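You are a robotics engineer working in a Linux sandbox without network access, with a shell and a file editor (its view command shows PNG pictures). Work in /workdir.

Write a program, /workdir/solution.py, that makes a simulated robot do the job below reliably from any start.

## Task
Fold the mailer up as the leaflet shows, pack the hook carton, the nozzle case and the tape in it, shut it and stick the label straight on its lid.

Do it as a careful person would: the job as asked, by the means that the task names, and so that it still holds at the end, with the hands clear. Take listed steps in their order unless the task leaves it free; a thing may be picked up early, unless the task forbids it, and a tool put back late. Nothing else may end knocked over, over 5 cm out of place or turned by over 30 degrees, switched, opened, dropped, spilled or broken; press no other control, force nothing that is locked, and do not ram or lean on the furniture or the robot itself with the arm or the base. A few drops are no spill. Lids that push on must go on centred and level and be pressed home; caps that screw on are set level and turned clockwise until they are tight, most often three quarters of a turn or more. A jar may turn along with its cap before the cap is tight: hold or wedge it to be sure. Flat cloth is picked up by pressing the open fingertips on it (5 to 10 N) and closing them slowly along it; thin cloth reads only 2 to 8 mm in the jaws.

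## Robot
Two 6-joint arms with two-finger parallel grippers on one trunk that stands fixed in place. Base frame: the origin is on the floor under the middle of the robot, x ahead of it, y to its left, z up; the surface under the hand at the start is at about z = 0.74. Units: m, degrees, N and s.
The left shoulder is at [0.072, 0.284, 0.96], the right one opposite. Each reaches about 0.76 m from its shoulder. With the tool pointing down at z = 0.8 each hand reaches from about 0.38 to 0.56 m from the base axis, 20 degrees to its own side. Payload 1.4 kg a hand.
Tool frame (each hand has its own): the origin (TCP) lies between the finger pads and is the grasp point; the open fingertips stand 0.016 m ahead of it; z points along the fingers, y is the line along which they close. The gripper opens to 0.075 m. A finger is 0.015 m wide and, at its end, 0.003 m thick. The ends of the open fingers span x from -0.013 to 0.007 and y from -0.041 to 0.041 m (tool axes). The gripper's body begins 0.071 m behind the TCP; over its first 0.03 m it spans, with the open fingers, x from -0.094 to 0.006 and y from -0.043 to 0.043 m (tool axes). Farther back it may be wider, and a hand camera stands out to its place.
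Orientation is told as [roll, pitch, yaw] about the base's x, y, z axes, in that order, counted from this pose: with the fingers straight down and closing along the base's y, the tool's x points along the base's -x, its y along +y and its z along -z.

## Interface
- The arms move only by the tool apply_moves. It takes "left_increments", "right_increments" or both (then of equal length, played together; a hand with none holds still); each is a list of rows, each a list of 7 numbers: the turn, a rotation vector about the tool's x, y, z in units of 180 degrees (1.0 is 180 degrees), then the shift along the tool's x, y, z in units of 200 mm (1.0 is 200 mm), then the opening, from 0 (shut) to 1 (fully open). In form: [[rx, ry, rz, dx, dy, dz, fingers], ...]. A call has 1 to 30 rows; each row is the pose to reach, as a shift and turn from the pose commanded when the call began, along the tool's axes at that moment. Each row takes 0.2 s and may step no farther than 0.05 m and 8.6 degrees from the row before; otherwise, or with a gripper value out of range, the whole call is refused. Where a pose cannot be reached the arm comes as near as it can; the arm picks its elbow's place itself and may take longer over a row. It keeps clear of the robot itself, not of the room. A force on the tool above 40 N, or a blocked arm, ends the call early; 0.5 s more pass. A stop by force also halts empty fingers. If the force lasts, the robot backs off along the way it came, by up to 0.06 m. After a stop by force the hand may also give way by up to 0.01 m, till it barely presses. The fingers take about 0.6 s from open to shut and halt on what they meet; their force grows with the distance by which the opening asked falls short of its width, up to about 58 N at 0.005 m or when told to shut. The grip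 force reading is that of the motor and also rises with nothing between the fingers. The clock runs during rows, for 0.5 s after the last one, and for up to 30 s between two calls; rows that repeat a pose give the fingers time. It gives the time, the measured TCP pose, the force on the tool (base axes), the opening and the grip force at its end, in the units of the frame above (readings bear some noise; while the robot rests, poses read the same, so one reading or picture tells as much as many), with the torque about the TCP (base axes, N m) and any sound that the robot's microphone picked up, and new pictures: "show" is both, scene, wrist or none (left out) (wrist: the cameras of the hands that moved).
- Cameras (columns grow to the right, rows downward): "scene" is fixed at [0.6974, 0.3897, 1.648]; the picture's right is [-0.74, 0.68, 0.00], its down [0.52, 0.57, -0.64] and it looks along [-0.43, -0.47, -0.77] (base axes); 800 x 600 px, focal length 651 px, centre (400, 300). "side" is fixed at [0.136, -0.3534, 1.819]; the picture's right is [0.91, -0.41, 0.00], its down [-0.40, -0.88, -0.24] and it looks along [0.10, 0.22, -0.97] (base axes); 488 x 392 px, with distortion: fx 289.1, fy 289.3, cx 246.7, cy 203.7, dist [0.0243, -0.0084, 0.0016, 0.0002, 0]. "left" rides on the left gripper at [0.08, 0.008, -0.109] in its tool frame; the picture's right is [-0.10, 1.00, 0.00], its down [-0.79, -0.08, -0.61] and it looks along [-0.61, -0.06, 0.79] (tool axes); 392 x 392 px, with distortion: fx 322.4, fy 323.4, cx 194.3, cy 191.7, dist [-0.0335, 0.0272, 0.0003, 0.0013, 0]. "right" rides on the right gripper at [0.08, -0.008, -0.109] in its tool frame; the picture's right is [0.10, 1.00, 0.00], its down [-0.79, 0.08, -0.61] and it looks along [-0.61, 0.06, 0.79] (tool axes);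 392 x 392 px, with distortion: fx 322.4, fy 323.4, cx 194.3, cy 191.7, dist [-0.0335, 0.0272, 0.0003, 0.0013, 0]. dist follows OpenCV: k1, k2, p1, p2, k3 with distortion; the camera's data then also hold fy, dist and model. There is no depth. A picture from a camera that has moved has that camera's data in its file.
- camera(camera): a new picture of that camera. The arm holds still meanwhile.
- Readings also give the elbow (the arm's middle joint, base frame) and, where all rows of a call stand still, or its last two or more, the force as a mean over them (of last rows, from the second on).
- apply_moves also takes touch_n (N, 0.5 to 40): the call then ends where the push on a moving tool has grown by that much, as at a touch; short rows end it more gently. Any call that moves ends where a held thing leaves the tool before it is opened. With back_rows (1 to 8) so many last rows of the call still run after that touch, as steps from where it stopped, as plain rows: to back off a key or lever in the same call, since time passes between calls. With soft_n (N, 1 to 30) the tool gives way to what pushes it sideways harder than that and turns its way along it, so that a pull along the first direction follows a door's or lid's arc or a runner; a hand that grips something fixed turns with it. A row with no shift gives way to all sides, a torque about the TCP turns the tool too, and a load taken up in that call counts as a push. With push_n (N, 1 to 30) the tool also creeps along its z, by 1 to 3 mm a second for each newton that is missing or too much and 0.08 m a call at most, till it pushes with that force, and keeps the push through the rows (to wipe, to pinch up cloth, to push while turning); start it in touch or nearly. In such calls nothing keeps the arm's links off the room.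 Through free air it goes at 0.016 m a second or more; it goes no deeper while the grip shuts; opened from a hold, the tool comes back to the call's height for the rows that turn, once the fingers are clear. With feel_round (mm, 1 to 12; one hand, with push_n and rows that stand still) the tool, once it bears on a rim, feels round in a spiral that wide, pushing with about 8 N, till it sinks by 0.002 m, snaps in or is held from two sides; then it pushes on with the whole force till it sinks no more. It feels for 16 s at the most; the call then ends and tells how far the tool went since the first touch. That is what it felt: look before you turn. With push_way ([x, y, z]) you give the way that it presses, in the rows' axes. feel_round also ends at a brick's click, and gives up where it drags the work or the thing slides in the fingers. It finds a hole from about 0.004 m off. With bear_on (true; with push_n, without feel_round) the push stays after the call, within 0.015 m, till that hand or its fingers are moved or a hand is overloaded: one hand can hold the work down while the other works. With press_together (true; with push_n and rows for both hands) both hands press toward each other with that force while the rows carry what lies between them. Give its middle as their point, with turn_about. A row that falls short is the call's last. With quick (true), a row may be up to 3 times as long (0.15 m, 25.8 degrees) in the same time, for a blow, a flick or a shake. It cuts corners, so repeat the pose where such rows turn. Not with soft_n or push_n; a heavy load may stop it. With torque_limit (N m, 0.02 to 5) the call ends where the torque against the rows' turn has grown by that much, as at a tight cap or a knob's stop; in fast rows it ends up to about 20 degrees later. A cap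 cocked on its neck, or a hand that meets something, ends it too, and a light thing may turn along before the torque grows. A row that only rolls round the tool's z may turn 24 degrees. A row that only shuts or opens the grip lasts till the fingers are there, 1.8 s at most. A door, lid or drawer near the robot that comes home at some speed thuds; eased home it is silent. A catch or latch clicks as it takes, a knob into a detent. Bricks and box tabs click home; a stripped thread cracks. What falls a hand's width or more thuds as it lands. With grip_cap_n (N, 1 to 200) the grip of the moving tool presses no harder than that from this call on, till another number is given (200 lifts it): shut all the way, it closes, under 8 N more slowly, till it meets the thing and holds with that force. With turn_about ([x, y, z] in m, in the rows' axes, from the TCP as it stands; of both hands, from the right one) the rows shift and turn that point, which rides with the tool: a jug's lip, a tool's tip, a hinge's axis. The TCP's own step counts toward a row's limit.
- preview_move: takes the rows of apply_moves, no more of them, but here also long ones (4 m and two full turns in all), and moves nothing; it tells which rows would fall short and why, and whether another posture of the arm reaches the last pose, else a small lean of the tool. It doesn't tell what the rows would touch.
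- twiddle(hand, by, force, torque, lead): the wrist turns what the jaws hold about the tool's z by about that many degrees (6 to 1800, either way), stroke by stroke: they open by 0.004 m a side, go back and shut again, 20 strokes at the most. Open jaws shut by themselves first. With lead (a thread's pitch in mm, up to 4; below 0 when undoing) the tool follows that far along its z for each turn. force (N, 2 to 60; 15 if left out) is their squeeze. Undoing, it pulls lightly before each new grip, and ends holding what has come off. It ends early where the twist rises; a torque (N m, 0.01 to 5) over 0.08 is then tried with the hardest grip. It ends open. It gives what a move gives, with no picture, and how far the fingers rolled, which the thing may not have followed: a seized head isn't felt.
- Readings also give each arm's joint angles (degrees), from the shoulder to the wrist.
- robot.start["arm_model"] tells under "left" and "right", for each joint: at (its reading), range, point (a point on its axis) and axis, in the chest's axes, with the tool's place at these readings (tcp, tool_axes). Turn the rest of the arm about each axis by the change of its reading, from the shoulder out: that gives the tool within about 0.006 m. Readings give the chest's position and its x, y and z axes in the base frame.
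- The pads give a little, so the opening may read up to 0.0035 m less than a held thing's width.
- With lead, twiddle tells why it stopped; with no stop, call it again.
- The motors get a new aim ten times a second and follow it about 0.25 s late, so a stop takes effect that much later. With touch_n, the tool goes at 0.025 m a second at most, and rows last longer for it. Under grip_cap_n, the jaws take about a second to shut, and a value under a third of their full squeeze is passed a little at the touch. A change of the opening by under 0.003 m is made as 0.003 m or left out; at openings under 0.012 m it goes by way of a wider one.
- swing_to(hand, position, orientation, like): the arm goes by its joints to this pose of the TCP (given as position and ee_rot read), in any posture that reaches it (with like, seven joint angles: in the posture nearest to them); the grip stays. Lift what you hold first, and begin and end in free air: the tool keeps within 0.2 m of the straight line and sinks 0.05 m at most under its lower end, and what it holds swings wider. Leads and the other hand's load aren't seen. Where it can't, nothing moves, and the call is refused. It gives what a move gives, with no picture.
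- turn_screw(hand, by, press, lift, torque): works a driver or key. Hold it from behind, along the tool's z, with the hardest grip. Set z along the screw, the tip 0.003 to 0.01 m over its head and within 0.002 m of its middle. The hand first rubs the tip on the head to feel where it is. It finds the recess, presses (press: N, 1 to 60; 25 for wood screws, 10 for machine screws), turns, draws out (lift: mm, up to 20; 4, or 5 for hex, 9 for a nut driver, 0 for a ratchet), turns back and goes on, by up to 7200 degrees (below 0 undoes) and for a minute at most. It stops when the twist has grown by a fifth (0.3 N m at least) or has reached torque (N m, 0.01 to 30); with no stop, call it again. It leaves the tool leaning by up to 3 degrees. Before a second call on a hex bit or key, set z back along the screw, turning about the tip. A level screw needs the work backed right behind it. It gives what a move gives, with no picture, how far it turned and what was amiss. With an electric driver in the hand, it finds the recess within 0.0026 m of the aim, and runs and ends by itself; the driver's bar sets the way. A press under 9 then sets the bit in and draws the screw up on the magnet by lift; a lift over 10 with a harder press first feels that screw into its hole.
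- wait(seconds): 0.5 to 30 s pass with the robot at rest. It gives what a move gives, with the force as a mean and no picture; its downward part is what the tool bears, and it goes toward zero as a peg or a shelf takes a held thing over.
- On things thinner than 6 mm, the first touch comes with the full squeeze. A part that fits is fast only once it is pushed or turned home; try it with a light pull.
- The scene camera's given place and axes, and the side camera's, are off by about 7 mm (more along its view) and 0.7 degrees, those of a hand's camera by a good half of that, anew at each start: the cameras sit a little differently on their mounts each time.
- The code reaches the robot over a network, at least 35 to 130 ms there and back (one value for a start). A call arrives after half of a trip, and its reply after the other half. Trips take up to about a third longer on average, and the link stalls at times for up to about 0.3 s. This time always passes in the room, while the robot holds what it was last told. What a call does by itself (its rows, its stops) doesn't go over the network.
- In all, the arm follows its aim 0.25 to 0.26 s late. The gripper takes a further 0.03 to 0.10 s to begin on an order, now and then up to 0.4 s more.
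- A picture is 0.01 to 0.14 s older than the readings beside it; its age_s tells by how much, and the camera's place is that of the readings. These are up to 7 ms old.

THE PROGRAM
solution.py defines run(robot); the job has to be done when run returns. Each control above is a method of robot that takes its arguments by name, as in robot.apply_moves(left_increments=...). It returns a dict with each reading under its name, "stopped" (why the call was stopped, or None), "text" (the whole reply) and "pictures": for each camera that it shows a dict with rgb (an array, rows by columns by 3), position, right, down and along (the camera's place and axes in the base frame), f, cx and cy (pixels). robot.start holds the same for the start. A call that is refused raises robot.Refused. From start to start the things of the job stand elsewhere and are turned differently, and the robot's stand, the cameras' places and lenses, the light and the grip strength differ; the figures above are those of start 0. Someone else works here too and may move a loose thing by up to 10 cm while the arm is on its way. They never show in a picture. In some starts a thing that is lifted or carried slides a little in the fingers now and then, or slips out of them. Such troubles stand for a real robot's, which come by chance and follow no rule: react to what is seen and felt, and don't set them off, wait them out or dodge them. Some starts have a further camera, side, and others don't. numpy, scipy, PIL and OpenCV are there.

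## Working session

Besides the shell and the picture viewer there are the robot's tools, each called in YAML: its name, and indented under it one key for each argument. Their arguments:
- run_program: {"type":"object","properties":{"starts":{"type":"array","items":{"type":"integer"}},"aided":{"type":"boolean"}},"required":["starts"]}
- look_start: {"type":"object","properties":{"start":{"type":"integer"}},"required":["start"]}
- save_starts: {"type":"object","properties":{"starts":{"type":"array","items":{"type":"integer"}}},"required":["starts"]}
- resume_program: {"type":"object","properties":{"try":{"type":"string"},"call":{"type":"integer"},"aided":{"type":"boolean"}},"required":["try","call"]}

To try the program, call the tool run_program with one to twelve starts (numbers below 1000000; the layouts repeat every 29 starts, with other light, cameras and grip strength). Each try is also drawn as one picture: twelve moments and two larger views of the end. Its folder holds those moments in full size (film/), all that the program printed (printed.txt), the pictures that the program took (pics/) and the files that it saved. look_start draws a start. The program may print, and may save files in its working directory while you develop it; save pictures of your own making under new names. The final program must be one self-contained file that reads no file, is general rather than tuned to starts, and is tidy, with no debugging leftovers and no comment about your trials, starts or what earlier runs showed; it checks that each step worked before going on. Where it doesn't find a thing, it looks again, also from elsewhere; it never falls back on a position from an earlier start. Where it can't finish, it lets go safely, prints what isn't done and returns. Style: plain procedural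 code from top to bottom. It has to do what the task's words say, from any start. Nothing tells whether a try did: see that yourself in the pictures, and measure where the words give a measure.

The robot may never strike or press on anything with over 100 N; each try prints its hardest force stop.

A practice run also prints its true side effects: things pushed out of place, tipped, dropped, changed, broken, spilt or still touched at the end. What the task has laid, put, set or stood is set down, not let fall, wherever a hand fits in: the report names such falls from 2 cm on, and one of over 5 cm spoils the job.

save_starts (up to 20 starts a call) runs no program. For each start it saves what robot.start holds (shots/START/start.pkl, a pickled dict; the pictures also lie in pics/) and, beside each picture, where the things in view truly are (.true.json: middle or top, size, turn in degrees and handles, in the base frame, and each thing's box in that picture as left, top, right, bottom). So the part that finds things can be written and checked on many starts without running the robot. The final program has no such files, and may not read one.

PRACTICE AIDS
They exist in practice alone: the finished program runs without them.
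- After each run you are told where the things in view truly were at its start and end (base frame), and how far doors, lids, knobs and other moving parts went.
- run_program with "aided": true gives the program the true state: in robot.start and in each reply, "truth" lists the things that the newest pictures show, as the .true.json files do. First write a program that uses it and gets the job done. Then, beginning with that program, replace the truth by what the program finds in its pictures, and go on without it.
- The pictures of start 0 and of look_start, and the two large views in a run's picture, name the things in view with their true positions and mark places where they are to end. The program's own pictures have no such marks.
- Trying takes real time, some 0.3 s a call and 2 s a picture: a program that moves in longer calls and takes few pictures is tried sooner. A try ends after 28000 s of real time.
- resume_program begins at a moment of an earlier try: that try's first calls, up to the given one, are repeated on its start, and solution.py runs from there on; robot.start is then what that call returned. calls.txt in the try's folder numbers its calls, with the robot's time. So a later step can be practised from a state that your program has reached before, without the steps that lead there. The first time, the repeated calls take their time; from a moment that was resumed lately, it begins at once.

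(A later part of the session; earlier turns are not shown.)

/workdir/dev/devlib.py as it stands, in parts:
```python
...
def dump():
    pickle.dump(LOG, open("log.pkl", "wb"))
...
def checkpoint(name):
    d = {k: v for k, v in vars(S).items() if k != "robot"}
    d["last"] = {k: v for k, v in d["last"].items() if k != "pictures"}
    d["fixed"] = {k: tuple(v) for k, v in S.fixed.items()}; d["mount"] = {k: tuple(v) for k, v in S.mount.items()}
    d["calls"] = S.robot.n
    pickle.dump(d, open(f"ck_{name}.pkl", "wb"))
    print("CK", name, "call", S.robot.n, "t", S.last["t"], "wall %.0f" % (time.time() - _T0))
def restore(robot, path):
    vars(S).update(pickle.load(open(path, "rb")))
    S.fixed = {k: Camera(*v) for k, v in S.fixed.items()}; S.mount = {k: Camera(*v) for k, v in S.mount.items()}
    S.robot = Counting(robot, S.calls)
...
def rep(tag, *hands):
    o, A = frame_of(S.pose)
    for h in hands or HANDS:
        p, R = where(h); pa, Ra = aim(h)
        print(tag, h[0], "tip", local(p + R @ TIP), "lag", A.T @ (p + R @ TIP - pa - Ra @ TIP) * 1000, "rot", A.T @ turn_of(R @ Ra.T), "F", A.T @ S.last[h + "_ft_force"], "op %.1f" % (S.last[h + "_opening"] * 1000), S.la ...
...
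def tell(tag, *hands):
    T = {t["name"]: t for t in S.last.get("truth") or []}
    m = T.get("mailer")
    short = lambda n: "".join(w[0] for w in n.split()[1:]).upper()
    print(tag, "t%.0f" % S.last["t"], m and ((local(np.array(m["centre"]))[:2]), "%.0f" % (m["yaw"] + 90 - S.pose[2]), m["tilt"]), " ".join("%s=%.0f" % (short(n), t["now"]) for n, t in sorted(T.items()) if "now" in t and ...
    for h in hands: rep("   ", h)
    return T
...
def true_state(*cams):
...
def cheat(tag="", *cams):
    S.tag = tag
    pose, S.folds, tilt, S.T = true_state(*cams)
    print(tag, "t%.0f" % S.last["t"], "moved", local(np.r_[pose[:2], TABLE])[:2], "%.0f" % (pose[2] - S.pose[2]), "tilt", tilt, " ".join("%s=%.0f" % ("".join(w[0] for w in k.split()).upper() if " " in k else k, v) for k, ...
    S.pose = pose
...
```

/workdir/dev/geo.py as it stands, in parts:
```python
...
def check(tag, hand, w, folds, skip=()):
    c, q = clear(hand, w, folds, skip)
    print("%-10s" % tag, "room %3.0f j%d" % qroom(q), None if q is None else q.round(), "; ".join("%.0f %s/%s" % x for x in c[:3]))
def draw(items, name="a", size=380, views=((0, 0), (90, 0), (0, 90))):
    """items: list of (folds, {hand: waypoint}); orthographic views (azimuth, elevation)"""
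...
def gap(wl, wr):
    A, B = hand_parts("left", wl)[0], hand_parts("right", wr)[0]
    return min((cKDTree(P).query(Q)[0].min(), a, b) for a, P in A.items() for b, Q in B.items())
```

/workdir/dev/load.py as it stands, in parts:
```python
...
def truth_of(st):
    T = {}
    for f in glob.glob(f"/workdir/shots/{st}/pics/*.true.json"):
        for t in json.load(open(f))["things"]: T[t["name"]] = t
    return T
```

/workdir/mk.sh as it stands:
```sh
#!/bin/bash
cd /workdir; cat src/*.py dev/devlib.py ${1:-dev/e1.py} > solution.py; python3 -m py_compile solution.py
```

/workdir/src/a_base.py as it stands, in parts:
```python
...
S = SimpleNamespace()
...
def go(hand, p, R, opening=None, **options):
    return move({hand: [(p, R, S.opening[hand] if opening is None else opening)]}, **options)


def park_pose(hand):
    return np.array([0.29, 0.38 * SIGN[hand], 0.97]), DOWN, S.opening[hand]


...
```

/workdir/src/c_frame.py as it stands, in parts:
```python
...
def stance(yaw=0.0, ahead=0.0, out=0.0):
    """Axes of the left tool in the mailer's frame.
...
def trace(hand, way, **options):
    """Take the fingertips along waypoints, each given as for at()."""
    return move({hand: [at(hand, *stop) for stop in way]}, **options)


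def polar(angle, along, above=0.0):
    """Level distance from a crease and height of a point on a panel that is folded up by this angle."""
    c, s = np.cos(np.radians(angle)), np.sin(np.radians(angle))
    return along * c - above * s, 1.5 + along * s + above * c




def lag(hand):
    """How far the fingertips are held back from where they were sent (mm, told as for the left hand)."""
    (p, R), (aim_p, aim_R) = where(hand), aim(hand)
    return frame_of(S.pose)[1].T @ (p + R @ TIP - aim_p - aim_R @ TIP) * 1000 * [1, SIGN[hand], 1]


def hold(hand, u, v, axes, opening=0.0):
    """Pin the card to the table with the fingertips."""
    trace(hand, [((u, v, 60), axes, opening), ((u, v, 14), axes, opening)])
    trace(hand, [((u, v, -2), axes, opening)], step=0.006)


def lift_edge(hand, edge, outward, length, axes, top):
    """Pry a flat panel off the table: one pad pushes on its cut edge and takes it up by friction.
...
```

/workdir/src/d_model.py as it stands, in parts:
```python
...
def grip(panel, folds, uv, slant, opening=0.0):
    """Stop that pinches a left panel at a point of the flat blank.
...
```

```bash
cd /workdir && cat src/c_frame.py src/d_model.py dev/devlib.py dev/e1.py
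```

```text
# ---------------------------------------------------------------- poses in the mailer's frame

def stance(yaw=0.0, ahead=0.0, out=0.0):
    """Axes of the left tool in the mailer's frame.

    From pointing down with the camera toward the robot, it is turned about the vertical (90 puts the camera
    inward), leans outward and then points so far ahead.
    """
    return turn(Y, -ahead) @ turn(X, -out) @ turn(Z, yaw) @ DOWN


def at(hand, point, axes, opening=0.0, finger=0):
    """Waypoint that puts the fingertips (or with finger 1 or -1, that one's pad) at a point.

    Point and opening are in mm. All is told as for the left hand and mirrored for the right.
    """
    origin, frame = frame_of(S.pose)
    mirror = np.diag([1, SIGN[hand], 1])
    p = (np.array(point) - finger * opening / 2 * axes[:, 1]) / 1000 - axes @ TIP
    return origin + frame @ mirror @ p, frame @ mirror @ axes @ mirror, opening / 1000


def trace(hand, way, **options):
    """Take the fingertips along waypoints, each given as for at()."""
    return move({hand: [at(hand, *stop) for stop in way]}, **options)


def polar(angle, along, above=0.0):
    """Level distance from a crease and height of a point on a panel that is folded up by this angle."""
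    c, s = np.cos(np.radians(angle)), np.sin(np.radians(angle))
    return along * c - above * s, 1.5 + along * s + above * c




def lag(hand):
    """How far the fingertips are held back from where they were sent (mm, told as for the left hand)."""
    (p, R), (aim_p, aim_R) = where(hand), aim(hand)
    return frame_of(S.pose)[1].T @ (p + R @ TIP - aim_p - aim_R @ TIP) * 1000 * [1, SIGN[hand], 1]


def hold(hand, u, v, axes, opening=0.0):
    """Pin the card to the table with the fingertips."""
    trace(hand, [((u, v, 60), axes, opening), ((u, v, 14), axes, opening)])
    trace(hand, [((u, v, -2), axes, opening)], step=0.006)


def lift_edge(hand, edge, outward, length, axes, top):
    """Pry a flat panel off the table: one pad pushes on its cut edge and takes it up by friction.

    While the edge is on the pad it holds the fingers back, which tells that it came along.
    """
    def pad(out, z):
        return np.r_[np.array(edge) + np.array(outward) * out, z], axes, 55, np.sign(axes[:2, 1] @ outward)

    trace(hand, [pad(6, 50)])
    for push in (14, 12, 17, 14, 19, 12):
        arc = [polar(angle, length) for angle in range(10, top + 1, 10)]
        trace(hand, [pad(6, 10)])
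        trace(hand, [pad(5, -3)], step=0.005)
        trace(hand, [pad(-push, -2)], step=0.005)
        trace(hand, [pad(out - length - push, z - 2) for out, z in arc], step=0.005)
        held = lag(hand)[:2] @ outward > 6
        trace(hand, [pad(10, arc[-1][1])])
        if held:
            return
    raise Failed("a panel does not come off the table")
# ---------------------------------------------------------------- the mailer as hinged panels

def both_sides(half):
    return half + [(u, -v) for u, v in half[::-1]]


# Each panel: the one it hangs on, the way from its crease to its end, how far out that crease lies, and its
# outline in the flat blank (mm). Side panels are given for the left and mirrored.
MIDDLE_PANELS = {
    "front": ("base", (-1, 0), 54, both_sides([(-54, 90), (-118.5, 90), (-118.5, 10), (-113, 8.5), (-109.5, 4)])),
    "back": ("base", (1, 0), 54, both_sides([(54, 90), (118.5, 90)])),
    "lid": ("back", (1, 0), 118.5, both_sides([(118.5, 82.5), (223, 82.5)])),
    "flap": ("lid", (1, 0), 223, both_sides([(223, 77.5), (263, 77.5), (272.6, 74.4), (279.5, 67.4), (282.8, 58)]))}
SIDE_PANELS = {
    "front ear": ("front", 90, [(-116.5, 90), (-114.8, 115.3), (-100.6, 139.5), (-60, 139.5), (-56, 90)]),
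    "back ear": ("back", 90, [(56, 90), (60, 139.5), (100.6, 139.5), (114.8, 115.3), (116.5, 90)]),
    "wing": ("lid", 82.5, [(120, 82.5), (127.4, 102.8), (135.4, 113.6), (148.6, 126.4), (165.3, 138), (196.8, 138),
                           (217, 82.5)]),
    "outer": ("base", 93.3, [(-55.1, 93.3), (-55.1, 158.4), (55.1, 158.4), (55.1, 93.3)]),
    "top": ("outer", 158.4, [(-51.2, 158.4), (-51.2, 165.1), (51.2, 165.1), (51.2, 158.4)]),
    "inner": ("top", 165.1, [(-51, 165.1), (-47.8, 227.3), (47.8, 227.3), (51, 165.1)])}
PANELS = {"base": (None, None, 0, both_sides([(-54, 93.3), (54, 93.3)])), **MIDDLE_PANELS}
for _hand in HANDS:
    for _name, (_parent, _crease, _outline) in SIDE_PANELS.items():
        PANELS[_hand + " " + _name] = (_parent if _parent in PANELS else _hand + " " + _parent, (0, SIGN[_hand]),
                                       _crease, [(u, v * SIGN[_hand]) for u, v in _outline[::SIGN[_hand]]])


def placings(folds):
    """For each panel the turn and shift (mm) that take it from the flat blank to its place in the mailer's frame."""
    placed = {"base": (np.eye(3), np.zeros(3))}
    for name, (parent, way, crease, _) in list(PANELS.items())[1:]:
        R, p = placed[parent]
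        hinge = np.array([way[0] * crease, way[1] * crease, 1.5])
        fold = turn([way[1], -way[0], 0], folds.get(name, 0))
        placed[name] = R @ fold, p + R @ (hinge - fold @ hinge)
    return placed


def grip(panel, folds, uv, slant, opening=0.0):
    """Stop that pinches a left panel at a point of the flat blank.

    Seen on the flat blank, the hand comes from the left, or by the slant from the lid's side.
    """
    R, p = placings(folds)[panel]
    back = R @ [np.sin(np.radians(slant)), np.cos(np.radians(slant)), 0]
    return R @ np.r_[uv, 1.5] + p, np.column_stack([np.cross(R[:, 2], back), -R[:, 2], -back]), opening
# ---------------------------------------------------------------- dev only
import pickle, time, os
np.set_printoptions(precision=1, suppress=True, linewidth=200)
LOG = []
_T0 = time.time()
_look0 = look
def look(name):
    r = S.robot.camera(camera=name)
    v = View(name, hand_camera(name, reading(name)) if name in HANDS else S.fixed[name], r["pictures"][name]["rgb"])
    S.truth = r.get("truth")
    LOG.append(dict(tag=getattr(S, "tag", ""), name=name, cam=tuple(v.camera), rgb=v.rgb, truth=S.truth, t=S.last["t"], hands={h: (*where(h), S.last[h + "_opening"]) for h in HANDS}, pose=getattr(S, "pose", None), folds=dict(getattr(S, "folds", {}))))
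    return v
def dump():
    pickle.dump(LOG, open("log.pkl", "wb"))
class Counting:
    def __init__(self, robot, n=0): self.r = robot; self.n = n; self.start = robot.start
    def __getattr__(self, k):
        f = getattr(self.r, k)
        if k == "Refused": return f
        def g(**kw):
            self.n += 1
            return f(**kw)
        return g
def checkpoint(name):
    d = {k: v for k, v in vars(S).items() if k != "robot"}
    d["last"] = {k: v for k, v in d["last"].items() if k != "pictures"}
    d["fixed"] = {k: tuple(v) for k, v in S.fixed.items()}; d["mount"] = {k: tuple(v) for k, v in S.mount.items()}
    d["calls"] = S.robot.n
    pickle.dump(d, open(f"ck_{name}.pkl", "wb"))
    print("CK", name, "call", S.robot.n, "t", S.last["t"], "wall %.0f" % (time.time() - _T0))
def restore(robot, path):
    vars(S).update(pickle.load(open(path, "rb")))
    S.fixed = {k: Camera(*v) for k, v in S.fixed.items()}; S.mount = {k: Camera(*v) for k, v in S.mount.items()}
    S.robot = Counting(robot, S.calls)
def local(p):
    o, A = frame_of(S.pose)
    return A.T @ (p - o) * 1000
def rep(tag, *hands):
    o, A = frame_of(S.pose)
    for h in hands or HANDS:
        p, R = where(h); pa, Ra = aim(h)
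        print(tag, h[0], "tip", local(p + R @ TIP), "lag", A.T @ (p + R @ TIP - pa - Ra @ TIP) * 1000, "rot", A.T @ turn_of(R @ Ra.T), "F", A.T @ S.last[h + "_ft_force"], "op %.1f" % (S.last[h + "_opening"] * 1000), S.last["stopped"] or "", *[l for l in S.last["text"].split("\n") if "reach" in l or "sound" in l or "click" in l])
def angles(tag, *cams):
    S.tag = tag; T = {}
    for c in cams or ("scene",):
        look(c)
        T.update({t["name"]: t for t in S.truth or []})
    m = T.get("mailer")
    short = lambda n: "".join(w[0] for w in n.split()[1:]).upper()
    print(tag, "TRUE", m and (np.round(np.array(m["centre"]) * 1000), m["yaw"] + 90, m["tilt"]), " ".join("%s=%.0f" % (short(n), t["now"]) for n, t in sorted(T.items()) if "now" in t and abs(t["now"]) > 1))
    return T
def tell(tag, *hands):
    T = {t["name"]: t for t in S.last.get("truth") or []}
    m = T.get("mailer")
    short = lambda n: "".join(w[0] for w in n.split()[1:]).upper()
    print(tag, "t%.0f" % S.last["t"], m and ((local(np.array(m["centre"]))[:2]), "%.0f" % (m["yaw"] + 90 - S.pose[2]), m["tilt"]), " ".join("%s=%.0f" % (short(n), t["now"]) for n, t in sorted(T.items()) if "now" in t and abs(t["now"]) > 1))
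    for h in hands: rep("   ", h)
    return T
_move0 = move
def move(ways, **kw):
    for h, way in ways.items():
        r = [round(room(h, *read_pose(h, *w[:2]))) for w in way]
        if min(r) < 3: print("ROOM", h, r)
    ok = _move0(ways, **kw)
    if not ok:
        print("SHORT", S.last["stopped"], [l for l in S.last["text"].split("\n") if "reach" in l])
        if not kw.get("touch_n"): dump(); raise SystemExit
    for l in S.last["text"].split("\n"):
        if any(k in l for k in ("sound", "click", "heard", "thud")): print("SOUND", l)
    return ok
FULL = {"front": "front wall", "back": "back wall", "lid": "lid", "flap": "tuck flap"}
for _h in HANDS: FULL.update({_h + " front ear": _h + " front ear", _h + " back ear": _h + " back ear", _h + " wing": _h + " lid wing", _h + " outer": _h + " outer wall", _h + " top": _h + " wall top", _h + " inner": _h + " inner wall"})
def true_state(*cams):
    T = {}
    for c in cams or ("scene", "side"):
        look(c); T.update({t["name"]: t for t in S.truth or []})
    m = T["mailer"]; pose = np.array([*m["centre"][:2], (m["yaw"] + 90 + 90) % 180 - 90])
    piv = [T["mailer " + n] for n in ("back wall", "front wall") if "mailer " + n in T]
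    if not hasattr(S, "gauge"): S.gauge = S.pose - pose
    folds = dict(getattr(S, "folds", {}))
    folds.update({k: T["mailer " + n]["now"] for k, n in FULL.items() if "mailer " + n in T})
    return pose + S.gauge, folds, m["tilt"], T
def cheat(tag="", *cams):
    S.tag = tag
    pose, S.folds, tilt, S.T = true_state(*cams)
    print(tag, "t%.0f" % S.last["t"], "moved", local(np.r_[pose[:2], TABLE])[:2], "%.0f" % (pose[2] - S.pose[2]), "tilt", tilt, " ".join("%s=%.0f" % ("".join(w[0] for w in k.split()).upper() if " " in k else k, v) for k, v in S.folds.items() if abs(v) > 1))
    S.pose = pose
def preview(hand, stops):
    p0, R0 = S.command[hand]; rows = []
    for st in stops:
        p, R, op = at(hand, *st); p, R = read_pose(hand, p, R)
        rows.append([*(turn_of(R0.T @ R) / 180), *(R0.T @ (p - p0) / 0.2), op / JAW])
    return S.robot.preview_move(**{hand + "_increments": rows})
def ear(wall, bend, slant, op=0, uv=(92, 114), dz=0):
    p, R, op = grip("left back ear", {"back": wall, "left back ear": bend}, uv, slant, op)
    return p + [0, 0, dz], R, op
def run(robot):
    restore(robot, "/workdir/runs/007_start28/ck_cal.pkl")
    cheat("start")
    hold("left", 75, 55, stance(-90, 5, 20))
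    lift_edge("right", (80, 139.5), (0, 1), 49.5, stance(0, 0, 8), 50)
    tell("lifted")
    trace("right", [((92, 165, 60), stance(0, 0, 47), 34), ((92, 160, 16), stance(0, 0, 47), 34)])
    trace("right", [((92, 105, 16), stance(0, 0, 47), 34)], step=0.02)
    trace("right", [((92, 105, 16), stance(0, 0, 47), 0)], rest=3)
    trace("left", [((75, 55, 60), stance(-90, 5, 20))]); go("left", *park_pose("left"))
    cheat("pinched"); checkpoint("a")
    uv = (92, 111)
    trace("right", [ear(w, 50, 0, 0, uv) for w in (0, 15, 30, 42, 52)], step=0.015); robot.wait(seconds=6); S.robot.n += 1; cheat("w52"); tell("", "right")
    trace("right", [ear(w, 50, 0, 0, uv) for w in (40, 25)], step=0.015)
    trace("right", [ear(25, 50, 0, 10, uv)], rest=2); trace("right", [ear(25, 50, 22, 10, uv)]); trace("right", [ear(25, 50, 22, 0, uv)], rest=3); cheat("regrip")
    trace("right", [ear(w, 50, 22, 0, uv) for w in (40, 55, 70, 78)], step=0.015); robot.wait(seconds=6); S.robot.n += 1; cheat("w78"); tell("", "right")
    trace("right", [ear(w, 50, 22, 0, uv) for w in (60, 43)], step=0.015)
    trace("right", [ear(43, 50, 22, 10, uv)], rest=2); trace("right", [ear(43, 50, 40, 10)]); trace("right", [ear(43, 50, 40)], rest=3); cheat("regrip"); checkpoint("b")
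    for way in (((60, 40), (80, 20)), ((90, 10), (100, 0)), ((110, -4), (120, -8)), ((130, -10), (142, -12))):
        trace("right", [ear(w, b, 40) for w, b in way], step=0.015); cheat("w%d" % way[-1][0], "scene"); tell("", "right")
    robot.wait(seconds=8); S.robot.n += 1
    trace("right", [ear(w, b, 40) for w, b in ((120, -8), (100, 0), (88, 10))], step=0.015); cheat("back"); checkpoint("c")
    trace("right", [ear(88, 10, 40, 20)], rest=3); cheat("open")
    dump()
```

```bash
cd /workdir && cat dev/geo.py dev/reach.py dev/load.py dev/show.py; cat dev/p1.py
```

```text
exec(open("/workdir/dev/reach.py").read())
def grid(*r): return np.stack(np.meshgrid(*[np.linspace(a, b, max(2, int(abs(b - a) / s) + 1)) for a, b, s in r], indexing="ij"), -1).reshape(-1, 3)
def shell(*r):
    g = grid(*r); lo, hi = g.min(0), g.max(0)
    return g[((g == lo) | (g == hi)).any(1)]
_house = shell((-94, 6, 7), (-43, 43, 7), (-101, -71, 7))
_cyl = np.array([[-44 + 31 * np.cos(a), 31 * np.sin(a), z] for a in np.arange(0, 6.28, 0.3) for z in np.arange(-200, -100, 8)])
_cam = shell((-17, 17, 7), (-17, 17, 7), (-25, 3, 7)) @ turn(Y, -37.5).T + [80, 0, -109]
_brk = shell((0, 75, 8), (-10, 10, 10), (-130, -118, 12))
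_ball = np.array([[np.cos(a) * np.cos(b), np.sin(a) * np.cos(b), np.sin(b)] for a in np.arange(0, 6.28, 0.35) for b in np.arange(-1.4, 1.5, 0.35)])
def finger_pts(op, start=0):
    P = []
    for d in np.arange(start, 87, 3.0):
        x0 = max(-7 - d * 0.84, -62); t = 3 + d * 0.19
        for x in np.linspace(x0, 7, max(2, int((7 - x0) / 4))):
            for s in (1, -1): P += [[x, s * op / 2, 16 - d], [x, s * (op / 2 + t), 16 - d]]
    return np.array(P)
_F = {}
def hand_parts(hand, w):
    """points in the mailer frame (mm)"""
    p, R, op = at(hand, *w); o, A = frame_of(S.pose)
    k = round(op * 1000)
    if k not in _F: _F[k] = finger_pts(k)
    f = lambda P: (P @ R.T + (p - o) * 1000) @ A
    parts = dict(finger=f(_F[k]), house=f(_house), cyl=f(_cyl), cam=f(np.vstack([_cam, _brk])))
    q = joints(hand, p, R)
    if q is not None:
        s = SIGN[hand]; Rq = turn(Z, -s * q[0]); pp = np.array([0.06, 0.3 * s, 0.96]) + 0.02 * Rq[:, 0]
        Rq = Rq @ turn(Y, q[1]); el = pp + UPPER_ARM * Rq[:, 2]; Rq = Rq @ turn(Y, q[2]); j4 = el + Rq @ [-FOREARM[1], 0, FOREARM[0]]
        Rq = Rq @ turn(Y, q[3]); j5 = j4 + WRIST_LINK * Rq[:, 2]
        C = [j5 + Rq[:, 0] * t for t in (-0.05, -0.025, 0, 0.02)] + [j4, (j4 + j5) / 2] + [el + (j4 - el) * t for t in np.arange(0.3, 1, 0.12)]
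        parts["arm"] = (np.vstack([c * 1000 + _ball * 38 for c in C]) - o * 1000) @ A
    return parts, q
def panel_dist(P, name, placed):
    R, p = placed[name]; L = (P - p) @ R; poly = np.array(PANELS[name][3], float)
    dz = np.abs(L[:, 2] - 1.5) - 1.5
    a = poly; b = np.roll(poly, -1, 0); d = b - a
    t = np.clip(((L[:, None, :2] - a) * d).sum(-1) / (d * d).sum(-1), 0, 1)
    e = np.linalg.norm(L[:, None, :2] - a - t[..., None] * d, axis=-1).min(1)
    y = L[:, 1:2]; cross = ((a[:, 1] > y) != (b[:, 1] > y)) & (L[:, :1] < a[:, 0] + (y - a[:, 1]) * d[:, 0] / np.where(d[:, 1] == 0, 1e-9, d[:, 1]))
    e = np.where(cross.sum(1) % 2 == 1, 0, e)
    return np.hypot(e, np.maximum(dz, 0)).min()
def clear(hand, w, folds, skip=()):
    """sorted list of (clearance, part, against)"""
    parts, q = hand_parts(hand, w); placed = placings(folds); o, A = frame_of(S.pose); out = []
    for k, P in parts.items():
        if k != "finger": out.append(((P[:, 2] - np.where((P[:, 1] < -150) & ((P[:, 0] > 60) | (P[:, 1] < -235)), 20, 3)).min(), k, "table"))
        W = P @ A.T + o * 1000
        out.append((np.hypot(np.maximum(W[:, 0] - 140, 0), np.maximum(np.abs(W[:, 2] - 895) - 25, 0)).min() - 35, k, "body"))
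        if hand == "left": out.append((np.hypot(np.maximum(255 - P[:, 1], 0), np.maximum(P[:, 2] - 78, 0)).min(), k, "feeder"))
        for n in PANELS:
            if k == "finger" and n.replace(hand + " ", "") in skip: continue
            R, p = placed[n]; c = R @ np.r_[np.mean(PANELS[n][3], 0), 0] + p
            Q = P[np.linalg.norm(P - c, axis=1) < 150]
            if len(Q): out.append((panel_dist(Q, n, placed), k, n))
    return sorted(out), q
def qroom(q): return (-9, 0) if q is None else min(zip(np.minimum(q - LIMITS[:, 0], LIMITS[:, 1] - q), range(1, 7)))
def check(tag, hand, w, folds, skip=()):
    c, q = clear(hand, w, folds, skip)
    print("%-10s" % tag, "room %3.0f j%d" % qroom(q), None if q is None else q.round(), "; ".join("%.0f %s/%s" % x for x in c[:3]))
def draw(items, name="a", size=380, views=((0, 0), (90, 0), (0, 90))):
    """items: list of (folds, {hand: waypoint}); orthographic views (azimuth, elevation)"""
    rows = []
    for az, el in views:
        V = turn(X, el) @ np.array([[0, -1, 0], [0, 0, -1], [1, 0, 0]]) @ turn(Z, az); row = []
        for folds, hands in items:
            im = np.full((size, size, 3), 255, np.uint8); k = size / 520
            px = lambda P: np.int32(((np.atleast_2d(P) - [20, 0, 110]) @ V.T)[:, :2] * k + size / 2)
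            for h, w in hands.items():
                for part, P in hand_parts(h, w)[0].items():
                    col = dict(finger=(0, 0, 220), house=(90, 90, 90), cyl=(150, 150, 150), cam=(220, 0, 0), arm=(190, 210, 190))[part]
                    for x, y in px(P):
                        if 0 <= x < size and 0 <= y < size: im[y, x] = col
            for n, (R, p) in placings(folds).items():
                poly = np.array(PANELS[n][3], float); cv2.polylines(im, [px(np.c_[poly, np.full(len(poly), 1.5)] @ R.T + p)], True, (30, 110, 170), 1)
            row.append(im)
        rows.append(np.hstack(row))
    cv2.imwrite(f"/workdir/v/{name}.png", np.vstack(rows))
def worst(tag, hand, way, poses, skip=()):
    """way: list of (folds, waypoint); prints the worst room over poses and the worst clearances"""
    for i, (folds, w) in enumerate(way):
        rs = []; cs = []
        for pose in poses:
            S.pose = np.array(pose, float); c, q = clear(hand, w, folds, skip); rs.append((*qroom(q), pose)); cs += c[:4]
        seen = {}
        for c in sorted(cs): seen.setdefault(c[1:], c)
        print("%-8s %d" % (tag, i), "room %3.0f j%d %s" % min(rs), "|", "; ".join("%.0f %s/%s" % x for x in list(seen.values())[:3]))
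WORK = [(0.38, 0, 0), (0.38, -0.11, 0), (0.38, 0.07, 0), (0.42, -0.1, 0), (0.42, 0.06, 0)]
def up(w, dz): return (np.asarray(w[0]) + [0, 0, dz], *w[1:])
from scipy.spatial import cKDTree
def gap(wl, wr):
    A, B = hand_parts("left", wl)[0], hand_parts("right", wr)[0]
    return min((cKDTree(P).query(Q)[0].min(), a, b) for a, P in A.items() for b, Q in B.items())
exec(open("/workdir/dev/load.py").read())
S.errors = {h: np.zeros(17) for h in HANDS}
POSES = []
for st in range(29):
    m = truth_of(st)["mailer"]; POSES.append(np.array([*m["centre"][:2], m["yaw"] + 90]))
def rooms(hand, way, poses=None):
    out = []
    for pose in POSES if poses is None else poses:
        S.pose = pose
        worst = (99, 0, 0)
        for i, w in enumerate(way):
            p, R, _ = at(hand, *w); q = joints(hand, p, R)
            r = np.array([-9.0]) if q is None else np.minimum(q - LIMITS[:, 0], LIMITS[:, 1] - q)
            worst = min(worst, (r.min(), 0 if q is None else r.argmin() + 1, i))
        out.append(worst)
    return out
def table(name, hand, way, poses=None):
    r = rooms(hand, way, poses)
    print("%-22s" % name, "min %3.0f" % min(r)[0], " ".join("%d:%.0f(j%d@%d)" % (st, *x) for st, x in enumerate(r) if x[0] < 4))
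import glob
exec("".join(open(f).read() for f in sorted(glob.glob("/workdir/src/*.py"))))
import pickle, json, sys, time
np.set_printoptions(precision=1, suppress=True, linewidth=200)
def start_of(st): return pickle.load(open(f"/workdir/shots/{st}/start.pkl", "rb"))
def truth_of(st):
    T = {}
    for f in glob.glob(f"/workdir/shots/{st}/pics/*.true.json"):
        for t in json.load(open(f))["things"]: T[t["name"]] = t
    return T
import sys, pickle, cv2, numpy as np, glob
run = sorted(glob.glob(f"/workdir/runs/{sys.argv[1]}*"))[-1]
L = pickle.load(open(run + "/log.pkl", "rb"))
if len(sys.argv) == 2:
    print([(i, e["tag"], e["name"]) for i, e in enumerate(L)]); sys.exit()
idx = eval("list(" + sys.argv[2] + ")") if sys.argv[2] != "all" else range(len(L))
size = int(sys.argv[3]) if len(sys.argv) > 3 else 392
cols = int(sys.argv[4]) if len(sys.argv) > 4 else 4
sys.path.insert(0, "/workdir/dev"); exec(open("/workdir/dev/load.py").read())
ims = []
for i in idx:
    e = L[i]; im = e["rgb"][..., ::-1]
    if e["name"] in ("scene", "side"):
        cam = Camera(*e["cam"]); c = np.array([e["pose"][0] + 0.02, e["pose"][1], 0.8]); q = project(cam, c)
        r = cam.focal[0] * 0.22 / np.linalg.norm(c - cam.p)
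        M = np.array([[size / 2 / r, 0, size / 2 - q[0] * size / 2 / r], [0, size / 2 / r, size / 2 - q[1] * size / 2 / r]])
        im = cv2.warpAffine(im, M, (size, size), flags=cv2.INTER_CUBIC)
    else: im = cv2.resize(im[::-1, ::-1], (size, size), interpolation=cv2.INTER_CUBIC)
    im = np.ascontiguousarray(im); cv2.putText(im, f"{i % len(L)} {e['tag']} {e['name']}", (3, 14), 0, 0.5, (0, 0, 255), 1); ims.append(im)
while len(ims) % cols and len(ims) > cols: ims.append(ims[0] * 0)
cv2.imwrite("/workdir/v/a.png", np.vstack([np.hstack(ims[i:i + cols]) for i in range(0, len(ims), cols)]))
exec(open("/workdir/dev/geo.py").read())
import itertools
def F(b): return {"back": 87, "front": 88, "left front ear": b, "left back ear": 80}
def face(b, uv=(-84, 123), off=-7):
    R, p = placings(F(b))["left front ear"]; return R @ [*uv, off] + p
for b, off in ((0, -12), (45, -7), (90, -7), (135, -6)):
  res = []
  for yaw, ahead, out in itertools.product(range(-90, 91, 30), range(0, 51, 10), range(0, 51, 10)):
        w = (face(b, off=off), stance(yaw, ahead, out), 0)
        r = min(qroom(joints("left", *at("left", *w)[:2]))[0] for S.pose in np.array(WORK))
        if r < 3: continue
        S.pose = np.array([0.38, 0, 0.]); c, q = clear("left", w, F(b))
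        if min([x for x in c if x[1:] == ("finger", "left front ear")])[0] < 0.3: continue
        c = [x for x in c if x[1:] != ("finger", "left front ear")]
        res.append((min(r, c[0][0]), round(r), c[0], yaw, ahead, out))
  print("b", b, "; ".join("%s %.0f r%d" % (tuple(o), c[0], r) for m, r, c, *o in sorted(res, reverse=True)[:14]))
S.pose = np.array([0.39, 0, 0.])
H = ((16, 45, 3), stance(-90, 8, 25), 0)
for th, ah, out in ((0, 12, 25), (60, 15, 35), (100, 25, 42), (125, 32, 42), (146, 35, 42)):
    d, z = polar(th, 64.5) if th < 90 else polar(th, 52, -1.5)
    w = ((-54 - d, 24, max(z - 12 * (th < 90), 0)), stance(-90, ah, out), 24, -np.sign(stance(-90, ah, out)[0, 1]))
    f = {"back": 87, "front": th}
    check("fw%d" % th, "right", w, f, ("front",)); print("   gap %.0f %s/%s" % gap(H, w)); 
check("hold", "left", H, f, ("base",))
```

View /workdir/start0/pics/000_scene.png

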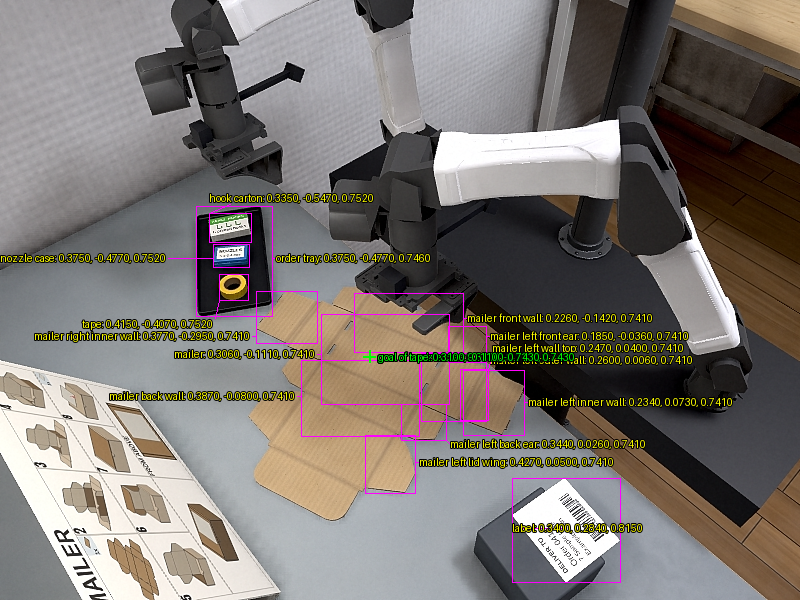

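```bash
cd /workdir && python3 -c "
exec(open('dev/load.py').read())
T=truth_of(28)
for k,t in T.items(): print(k, {a:b for a,b in t.items() if a not in ('name','box')})
"; ls runs | tail -12; ls runs/036_start28
```

```text
mailer {'centre': [0.33, 0.002, 0.741], 'size': [0.186, 0.108, 0.003], 'yaw': -86.0, 'tilt': 0, 'foot_top_z': [0.74, 0.743]}
hook carton {'centre': [0.574, -0.285, 0.752], 'size': [0.075, 0.048, 0.016], 'yaw': -83.0, 'tilt': 0, 'foot_top_z': [0.744, 0.76]}
mailer inside {'top': [0.334, 0.002, 0.743], 'size': [0.142, 0.081], 'yaw': -86.0}
nozzle case {'centre': [0.494, -0.289, 0.752], 'size': [0.062, 0.04, 0.016], 'yaw': -93.0, 'tilt': 0, 'foot_top_z': [0.744, 0.76]}
tape {'centre': [0.414, -0.293, 0.752], 'size': [0.049, 0.049, 0.016], 'yaw': 93.0, 'tilt': 0, 'foot_top_z': [0.744, 0.76]}
label {'centre': [0.349, 0.374, 0.815], 'size': [0.1, 0.091, 0.0], 'yaw': -88.0, 'tilt': 0, 'foot_top_z': [0.814, 0.816]}
mailer left outer wall {'centre': [0.321, 0.127, 0.741], 'moves': 'turns', 'axis': [1.0, 0.07, 0.0], 'pivot': [0.323, 0.095, 0.741], 'now': -0.0, 'shut_open': [90.0, 0.0]}
mailer left wall top {'centre': [0.319, 0.163, 0.741], 'moves': 'turns', 'axis': [1.0, 0.07, 0.0], 'pivot': [0.319, 0.16, 0.741], 'now': 0.0, 'shut_open': [90.0, 0.0]}
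mailer left back ear {'centre': [0.407, 0.121, 0.741], 'handles': [[0.402, 0.139, 0.741]], 'moves': 'turns', 'axis': [1.0, 0.07, 0.0], 'pivot': [0.411, 0.097, 0.741], 'now': 0.0, 'shut_open': [90.0, 0.0]}
mailer left front ear {'centre': [0.237, 0.109, 0.741], 'handles': [[0.24, 0.128, 0.741]], 'moves': 'turns', 'axis': [1.0, 0.07, 0.0], 'pivot': [0.237, 0.085, 0.741], 'now': -0.0, 'shut_open': [90.0, 0.0]}
mailer left inner wall {'centre': [0.316, 0.198, 0.741], 'handles': [[0.315, 0.222, 0.741]], 'moves': 'turns', 'axis': [1.0, 0.07, 0.0], 'pivot': [0.318, 0.166, 0.741], 'now': 0.0, 'shut_open': [90.0, 0.0]}
mailer back wall {'centre': [0.416, 0.007, 0.741], 'moves': 'turns', 'axis': [0.07, -1.0, 0.0], 'pivot': [0.384, 0.005, 0.741], 'now': -0.0, 'shut_open': [90.0, 0.0]}
mailer front wall {'centre': [0.244, -0.004, 0.741], 'moves': 'turns', 'axis': [-0.07, 1.0, 0.0], 'pivot': [0.276, -0.002, 0.741], 'now': 0.0, 'shut_open': [90.0, 0.0]}
mailer left lid wing {'centre': [0.494, 0.119, 0.741], 'handles': [[0.502, 0.144, 0.741]], 'moves': 'turns', 'axis': [1.0, 0.07, 0.0], 'pivot': [0.494, 0.095, 0.741], 'now': 0.0, 'shut_open': [90.0, 0.0]}
mailer lid {'centre': [0.501, 0.013, 0.741], 'moves': 'turns', 'axis': [0.07, -1.0, 0.0], 'pivot': [0.448, 0.01, 0.741], 'now': -0.0, 'shut_open': [90.0, 0.0]}
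mailer right outer wall {'centre': [0.338, -0.124, 0.741], 'moves': 'turns', 'axis': [-1.0, -0.07, 0.0], 'pivot': [0.336, -0.092, 0.741], 'now': -0.0, 'shut_open': [90.0, 0.0]}
028_start28
029_start28
030_start28
031_start28
032_start28
033_start28
034_start28
035_start28
036_start28
037_start28
038_start28
039_start28
calls.txt
ck_a.pkl
ck_b.pkl
ck_c.pkl
film
film.png
log.pkl
pics
printed.txt
solution.py
```

```bash
cd /workdir && cat >> src/c_frame.py <<'EOF'


def pause(seconds):
    S.last = S.robot.wait(seconds=seconds)
EOF
cat > dev/e1.py <<'EOF'
def ear(wall, bend, slant, op=0, uv=(92, 114)):
    return grip("left back ear", {"back": wall, "left back ear": bend}, uv, slant, op)
def run(robot):
    restore(robot, "/workdir/runs/036_start28/ck_a.pkl")
    uv = (92, 111)
    trace("right", [ear(w, 50, 0, 0, uv) for w in (0, 15, 30, 42, 52)], step=0.015); pause(6)
    trace("right", [ear(w, 50, 0, 0, uv) for w in (40, 25)], step=0.015)
    trace("right", [ear(25, 50, 0, 10, uv)], rest=2); cheat("w25"); trace("right", [ear(25, 50, 22, 10, uv)]); trace("right", [ear(25, 50, 22, 0, uv)], rest=3)
    trace("right", [ear(w, 50, 22, 0, uv) for w in (40, 55, 70, 78)], step=0.015); tell("w78", "right")
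    S.pose = np.array([0.39, 0, 0.])
    trace("right", [ear(78, 50, 22, 0, uv)], step=0.015); tell("carried", "right"); pause(4)
    trace("right", [ear(w, 50, 22, 0, uv) for w in (60, 43)], step=0.015)
    trace("right", [ear(43, 50, 22, 10, uv)], rest=2); cheat("w43"); trace("right", [ear(43, 50, 40, 10)]); trace("right", [ear(43, 50, 40)], rest=3)
    trace("right", [ear(w, b, 40) for w, b in ((60, 40), (80, 20), (90, 10), (100, 0), (110, -4), (120, -8), (130, -10), (146, -12))], step=0.015)
    pause(8); true_state("scene"); tell("peak", "right")
    trace("right", [ear(w, b, 40) for w, b in ((120, -8), (100, 0), (88, 10))], step=0.015)
    trace("right", [ear(88, 10, 40, 25)], rest=3); cheat("open")
    trace("right", [ear(88, 10, 40, 25, (125, 155))]); 
    go("right", *park_pose("right")); cheat("parked"); checkpoint("b")
    dump()
EOF
./mk.sh
```

```text
(no output)
```

resume_program:
  try: "036_start28"
  call: 49
  aided: true

```text
start 28: the program ran to its end; ended at 116 s after 28 calls; force stops 0; side effects: none; picture: runs/040_start28/film.png
truly, at the start (base frame, m): mailer middle [0.33, 0.002, 0.741], turned -86.0 degrees; hook carton middle [0.574, -0.285, 0.752], turned -83.0 degrees; mailer inside top [0.334, 0.002, 0.743], turned -86.0 degrees; nozzle case middle [0.494, -0.289, 0.752], turned -93.0 degrees; tape middle [0.414, -0.293, 0.752], turned 93.0 degrees; label middle [0.349, 0.374, 0.815], turned -88.0 degrees; mailer left outer wall middle [0.321, 0.127, 0.741], turned to -0.0 degrees (shut 90.0, open 0.0); mailer left wall top middle [0.319, 0.163, 0.741], turned to 0.0 degrees (shut 90.0, open 0.0); mailer left back ear middle [0.407, 0.121, 0.741], turned to 0.0 degrees (shut 90.0, open 0.0); mailer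 left front ear middle [0.237, 0.109, 0.741], turned to -0.0 degrees (shut 90.0, open 0.0); mailer left inner wall middle [0.316, 0.198, 0.741], turned to 0.0 degrees (shut 90.0, open 0.0); mailer back wall middle [0.416, 0.007, 0.741], turned to -0.0 degrees (shut 90.0, open 0.0); mailer front wall middle [0.244, -0.004, 0.741], turned to 0.0 degrees (shut 90.0, open 0.0); mailer left lid wing middle [0.494, 0.119, 0.741], turned to 0.0 degrees (shut 90.0, open 0.0); mailer lid middle [0.501, 0.013, 0.741], turned to -0.0 degrees (shut 90.0, open 0.0); mailer right outer wall middle [0.338, -0.124, 0.741], turned to -0.0 degrees (shut 90.0, open 0.0)
truly, at the end (base frame, m): mailer middle [0.404, 0.04, 0.741], turned -95.0 degrees; hook carton middle [0.573, -0.285, 0.752], turned -83.0 degrees; mailer inside top [0.408, 0.039, 0.743], turned -95.0 degrees; nozzle case middle [0.493, -0.29, 0.752], turned -93.0 degrees; tape middle [0.414, -0.294, 0.752], turned 93.0 degrees; label middle [0.349, 0.374, 0.815], turned -88.0 degrees; label feeder middle [0.386, 0.375, 0.777], turned -88.0 degrees; mailer left inner wall middle [0.419, 0.236, 0.743], turned to 0.1 degrees (shut 90.0, open 0.0); mailer left wall top middle [0.416, 0.201, 0.742], turned to 0.7 degrees (shut 90.0, open 0.0); mailer left front ear middle [0.328, 0.16, 0.743], turned to 1.2 degrees (shut 90.0, open 0.0); order tray middle [0.493, -0.29, 0.746], turned -87.0 degrees; mailer left lid wing middle [0.483, 0.14, 0.858], turned to 0.0 degrees (shut 90.0, open 0.0); mailer left outer wall middle [0.413, 0.165, 0.742], turned to 0.3 degrees (shut 90.0, open 0.0); mailer right inner wall middle [0.388, -0.157, 0.742], turned to -0.1 degrees (shut 90.0, open 0.0); mailer left back ear middle [0.471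, 0.149, 0.772], turned to -1.0 degrees (shut 90.0, open 0.0); mailer right wall top middle [0.391, -0.122, 0.742], turned to -0.1 degrees (shut 90.0, open 0.0)
truly, parts that move: mailer left outer wall turns from 90 (shut) to 0 (open) degrees: -0 at the start, -0 to 0.3 on the way, 0.3 at the end; mailer left wall top turns from 90 (shut) to 0 (open) degrees: 0 at the start, 0 to 0.7 on the way, 0.7 at the end; mailer left back ear turns from 90 (shut) to 0 (open) degrees: 0 at the start, -1 to 0 on the way, -1 at the end; mailer left front ear turns from 90 (shut) to 0 (open) degrees: -0 at the start, -0 to 1.2 on the way, 1.2 at the end; mailer left inner wall turns from 90 (shut) to 0 (open) degrees: 0 at the start, 0 to 0.1 on the way, 0.1 at the end; mailer back wall turns from 90 (shut) to 0 (open) degrees: -0 at the start, -0 to 141.9 on the way, 81.8 at the end; mailer front wall turns from 90 (shut) to 0 (open) degrees: 0 at the start, 0 to 4.9 on the way, 1 at the end; mailer left lid wing turns from 90 (shut) to 0 (open) degrees: 0 at the start, 0 to 0 on the way, 0 at the end
w25 t76 moved [-2.1 12.2] -1 tilt 1 back=24 RBE=33
w78 t81 (array([6.1, 6.7]), '4', 2) BW=71 FW=2 L=-1 RBE=53
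    r tip [ 44.4 -99.3  45.4] lag [-1.7  4.2  3.4] rot [ 1.9  1.2 -0.1] F [0.3 0.2 3.3] op 2.1 
carried t83 (array([-1.,  4.]), '6', 1) BW=72 FW=1 L=-1 RBE=54
    r tip [ 42.2 -99.9  44.4] lag [-4.   3.6  2.4] rot [1.6 0.9 0.7] F [-3.3  0.1  3.3] op 2.1 
w43 t91 moved [-8.7 12.9] 1 tilt 0 back=36 lid=-1 RBE=36
peak t107 (array([14.3, 21.7]), '-3', 5) BW=142 FW=5 RBE=-12 RLW=-26
    r tip [  22.7 -104.1   35.5] lag [-2.6  9.4  8.6] rot [3.1 0.3 1.6] F [-0.5 -2.5  4.7] op 2.1 
open t111 moved [15.7 27.6] -6 tilt 0 back=82 RBE=2 RW=-12
parked t115 moved [0. 0.] 0 tilt 0 LFE=1 back=82 RBE=2 RW=-12
CK b call 77 t 115.3 wall 181
```

```bash
cd /workdir && cp dev/e1.py dev/e_back2.py && cat > dev/e1.py <<'EOF'
def push(hand, way, most=55, **options):
    """Take the fingertips along stops against a springy load, making up for what the arm gives."""
    extra = np.zeros(3)
    for point, *rest in way:
        trace(hand, [(np.array(point) + extra, *rest)], **options)
        extra = -lag(hand)
        extra *= min(1, most / np.linalg.norm(extra))
        yield
def fw(th, v=24, op=24):
    ah, out = np.interp(th, [0, 60, 100, 125, 146], [12, 15, 25, 32, 35]), np.interp(th, [0, 60, 100], [25, 35, 42])
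    d, z = polar(th, np.interp(th, [50, 90], [62, 52]), -1.5)
    axes = stance(-90, ah, out)
    return (-54 - d, v, z - np.interp(th, [50, 90], [8, 0])), axes, op, -np.sign(axes[0, 1])
def run(robot):
    restore(robot, "/workdir/runs/040_start28/ck_b.pkl")
    H = stance(-90, 10, 25)
    hold("left", 19, 42, H); rep("hold", "left")
    trace("left", [((19, 42, -6), H)], step=0.004); rep("hold", "left")
    lift_edge("right", (-118.5, 26), (-1, 0), 64.5, stance(-90, 12, 25), 40)
    true_state("scene"); tell("lifted", "right", "left"); checkpoint("a")
    trace("right", [((-128, 26, 12), stance(-90, 12, 25), 55, fw(0)[3])])
    rep("under", "right")
    for th, _ in zip((30, 45, 60, 75, 90, 105, 120, 133, 146, 146), push("right", [fw(th, 26, 55) for th in (30, 45, 60, 75, 90, 105, 120, 133, 146, 146)], step=0.008)):
        true_state("scene"); tell("th%d" % th, "right", "left")
    pause(8)
    trace("right", [fw(th, 26, 55) for th in (133, 120, 105, 90, 75)], step=0.01)
    cheat("released")
    dump()
EOF
./mk.sh
```

```text
(no output)
```

resume_program:
  try: "040_start28"
  call: 77
  aided: true

```text
start 28: the program ran to its end; ended at 131 s after 8 calls; force stops 0; side effects: order box is still touched; picture: runs/041_start28/film.png
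truly, at the start (base frame, m): mailer middle [0.33, 0.002, 0.741], turned -86.0 degrees; hook carton middle [0.574, -0.285, 0.752], turned -83.0 degrees; mailer inside top [0.334, 0.002, 0.743], turned -86.0 degrees; nozzle case middle [0.494, -0.289, 0.752], turned -93.0 degrees; tape middle [0.414, -0.293, 0.752], turned 93.0 degrees; label middle [0.349, 0.374, 0.815], turned -88.0 degrees; mailer left outer wall middle [0.321, 0.127, 0.741], turned to -0.0 degrees (shut 90.0, open 0.0); mailer left wall top middle [0.319, 0.163, 0.741], turned to 0.0 degrees (shut 90.0, open 0.0); mailer left back ear middle [0.407, 0.121, 0.741], turned to 0.0 degrees (shut 90.0, open 0.0); mailer left front ear middle [0.237, 0.109, 0.741], turned to -0.0 degrees (shut 90.0, open 0.0); mailer left inner wall middle [0.316, 0.198, 0.741], turned to 0.0 degrees (shut 90.0, open 0.0); mailer back wall middle [0.416, 0.007, 0.741], turned to -0.0 degrees (shut 90.0, open 0.0); mailer front wall middle [0.244, -0.004, 0.741], turned to 0.0 degrees (shut 90.0, open 0.0); mailer left lid wing middle [0.494, 0.119, 0.741], turned to 0.0 degrees (shut 90.0, open 0.0); mailer lid middle [0.501, 0.013, 0.741], turned to -0.0 degrees (shut 90.0, open 0.0); mailer right outer wall middle [0.338, -0.124, 0.741], turned to -0.0 degrees (shut 90.0, open 0.0)
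truly, at the end (base frame, m): mailer middle [0.406, 0.039, 0.741], turned -94.0 degrees; hook carton middle [0.573, -0.285, 0.752], turned -83.0 degrees; mailer inside top [0.41, 0.038, 0.743], turned -94.0 degrees; nozzle case middle [0.493, -0.29, 0.752], turned -93.0 degrees; tape middle [0.414, -0.294, 0.752], turned 93.0 degrees; label middle [0.349, 0.374, 0.815], turned -88.0 degrees; mailer front wall middle [0.32, 0.044, 0.742], turned to 1.1 degrees (shut 90.0, open 0.0); mailer back wall middle [0.465, 0.035, 0.774], turned to 80.5 degrees (shut 90.0, open 0.0); mailer left back ear middle [0.472, 0.148, 0.772], turned to -1.0 degrees (shut 90.0, open 0.0); mailer left outer wall middle [0.414, 0.164, 0.742], turned to 0.2 degrees (shut 90.0, open 0.0); mailer right front ear middle [0.314, -0.07, 0.742], turned to 0.0 degrees (shut 90.0, open 0.0); mailer left wall top middle [0.416, 0.2, 0.742], turned to 0.7 degrees (shut 90.0, open 0.0); mailer lid middle [0.48, 0.034, 0.857], turned to -0.8 degrees (shut 90.0, open 0.0); mailer left front ear middle [0.328, 0.157, 0.743], turned to 1.2 degrees (shut 90.0, open 0.0); mailer left lid wing middle [0.486, 0.14, 0.857], turned to 0.0 degrees (shut 90.0, open 0.0); mailer right outer wall middle [0.398, -0.087, 0.742], turned to 0.1 degrees (shut 90.0, open 0.0)
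truly, parts that move: mailer left outer wall turns from 90 (shut) to 0 (open) degrees: -0 at the start, -0 to 0.3 on the way, 0.2 at the end; mailer left wall top turns from 90 (shut) to 0 (open) degrees: 0 at the start, 0 to 0.7 on the way, 0.7 at the end; mailer left back ear turns from 90 (shut) to 0 (open) degrees: 0 at the start, -1 to 0 on the way, -1 at the end; mailer left front ear turns from 90 (shut) to 0 (open) degrees: -0 at the start, -0 to 1.2 on the way, 1.2 at the end; mailer left inner wall turns from 90 (shut) to 0 (open) degrees: 0 at the start, 0 to 0.1 on the way, 0.1 at the end; mailer back wall turns from 90 (shut) to 0 (open) degrees: -0 at the start, -0 to 141.9 on the way, 80.5 at the end; mailer front wall turns from 90 (shut) to 0 (open) degrees: 0 at the start, 0 to 4.9 on the way, 1.1 at the end; mailer left lid wing turns from 90 (shut) to 0 (open) degrees: 0 at the start, 0 to 0 on the way, 0 at the end
hold l tip [17.8 42.7  4.4] lag [-1.2  0.7  6.4] rot [-0.2  0.5  0.1] F [-6.1  3.8 19.5] op 0.0 
hold l tip [17.4 42.6  3. ] lag [-1.6  0.6  9. ] rot [-0.3  0.8  0.3] F [-7.1  6.1 28.4] op 0.0 
SHORT None ['right hand out of reach, approached as far as the arm can: row 12 (row 12: the arm would meet the other arm; short by 0.004 m and 0.0 degrees)']
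```

```bash
cd /workdir && cat > dev/p1.py <<'EOF'
exec(open("/workdir/dev/geo.py").read())
S.pose = np.array([0.41, 0.04, -5.])
H = ((19, 42, 3), stance(-90, 10, 25), 0)
for z in (50, 10, -3):
    A = stance(-90, 12, 25)
    w = ((-124, 26, z), A, 55, np.sign(A[:2, 1] @ [-1, 0]))
    print(z, gap(H, w)); check("r", "right", w, {"back": 82}, ("front",))
draw([({"back": 82}, {"left": H, "right": ((-124, 26, 50), A, 55, w[3])})], size=500)
im = cv2.imread("/workdir/v/a.png"); cv2.imwrite("/workdir/v/a.png", np.hstack(np.split(im, 3)))
EOF
python3 dev/p1.py; cat runs/041_start28/calls.txt | tail -4 | cut -c1-400
```

```text
50 (np.float64(24.535315316688084), 'house', 'finger')
r          room  56 j3 [ 54.  24. 119.  10.  87. -33.] 55 arm/body; 58 finger/base; 67 house/body
10 (np.float64(27.085530551615616), 'house', 'finger')
r          room  54 j3 [ 54.  30. 121.   1.  87. -33.] 21 finger/base; 47 arm/body; 55 finger/right front ear
-3 (np.float64(28.64422896015283), 'house', 'finger')
r          room  53 j3 [ 54.  33. 122.  -2.  87. -33.] 13 finger/base; 46 arm/body; 50 finger/right front ear
82 125.5 s apply_moves
83 126.7 s apply_moves
84 128.1 s apply_moves
85 131.1 s apply_moves
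```

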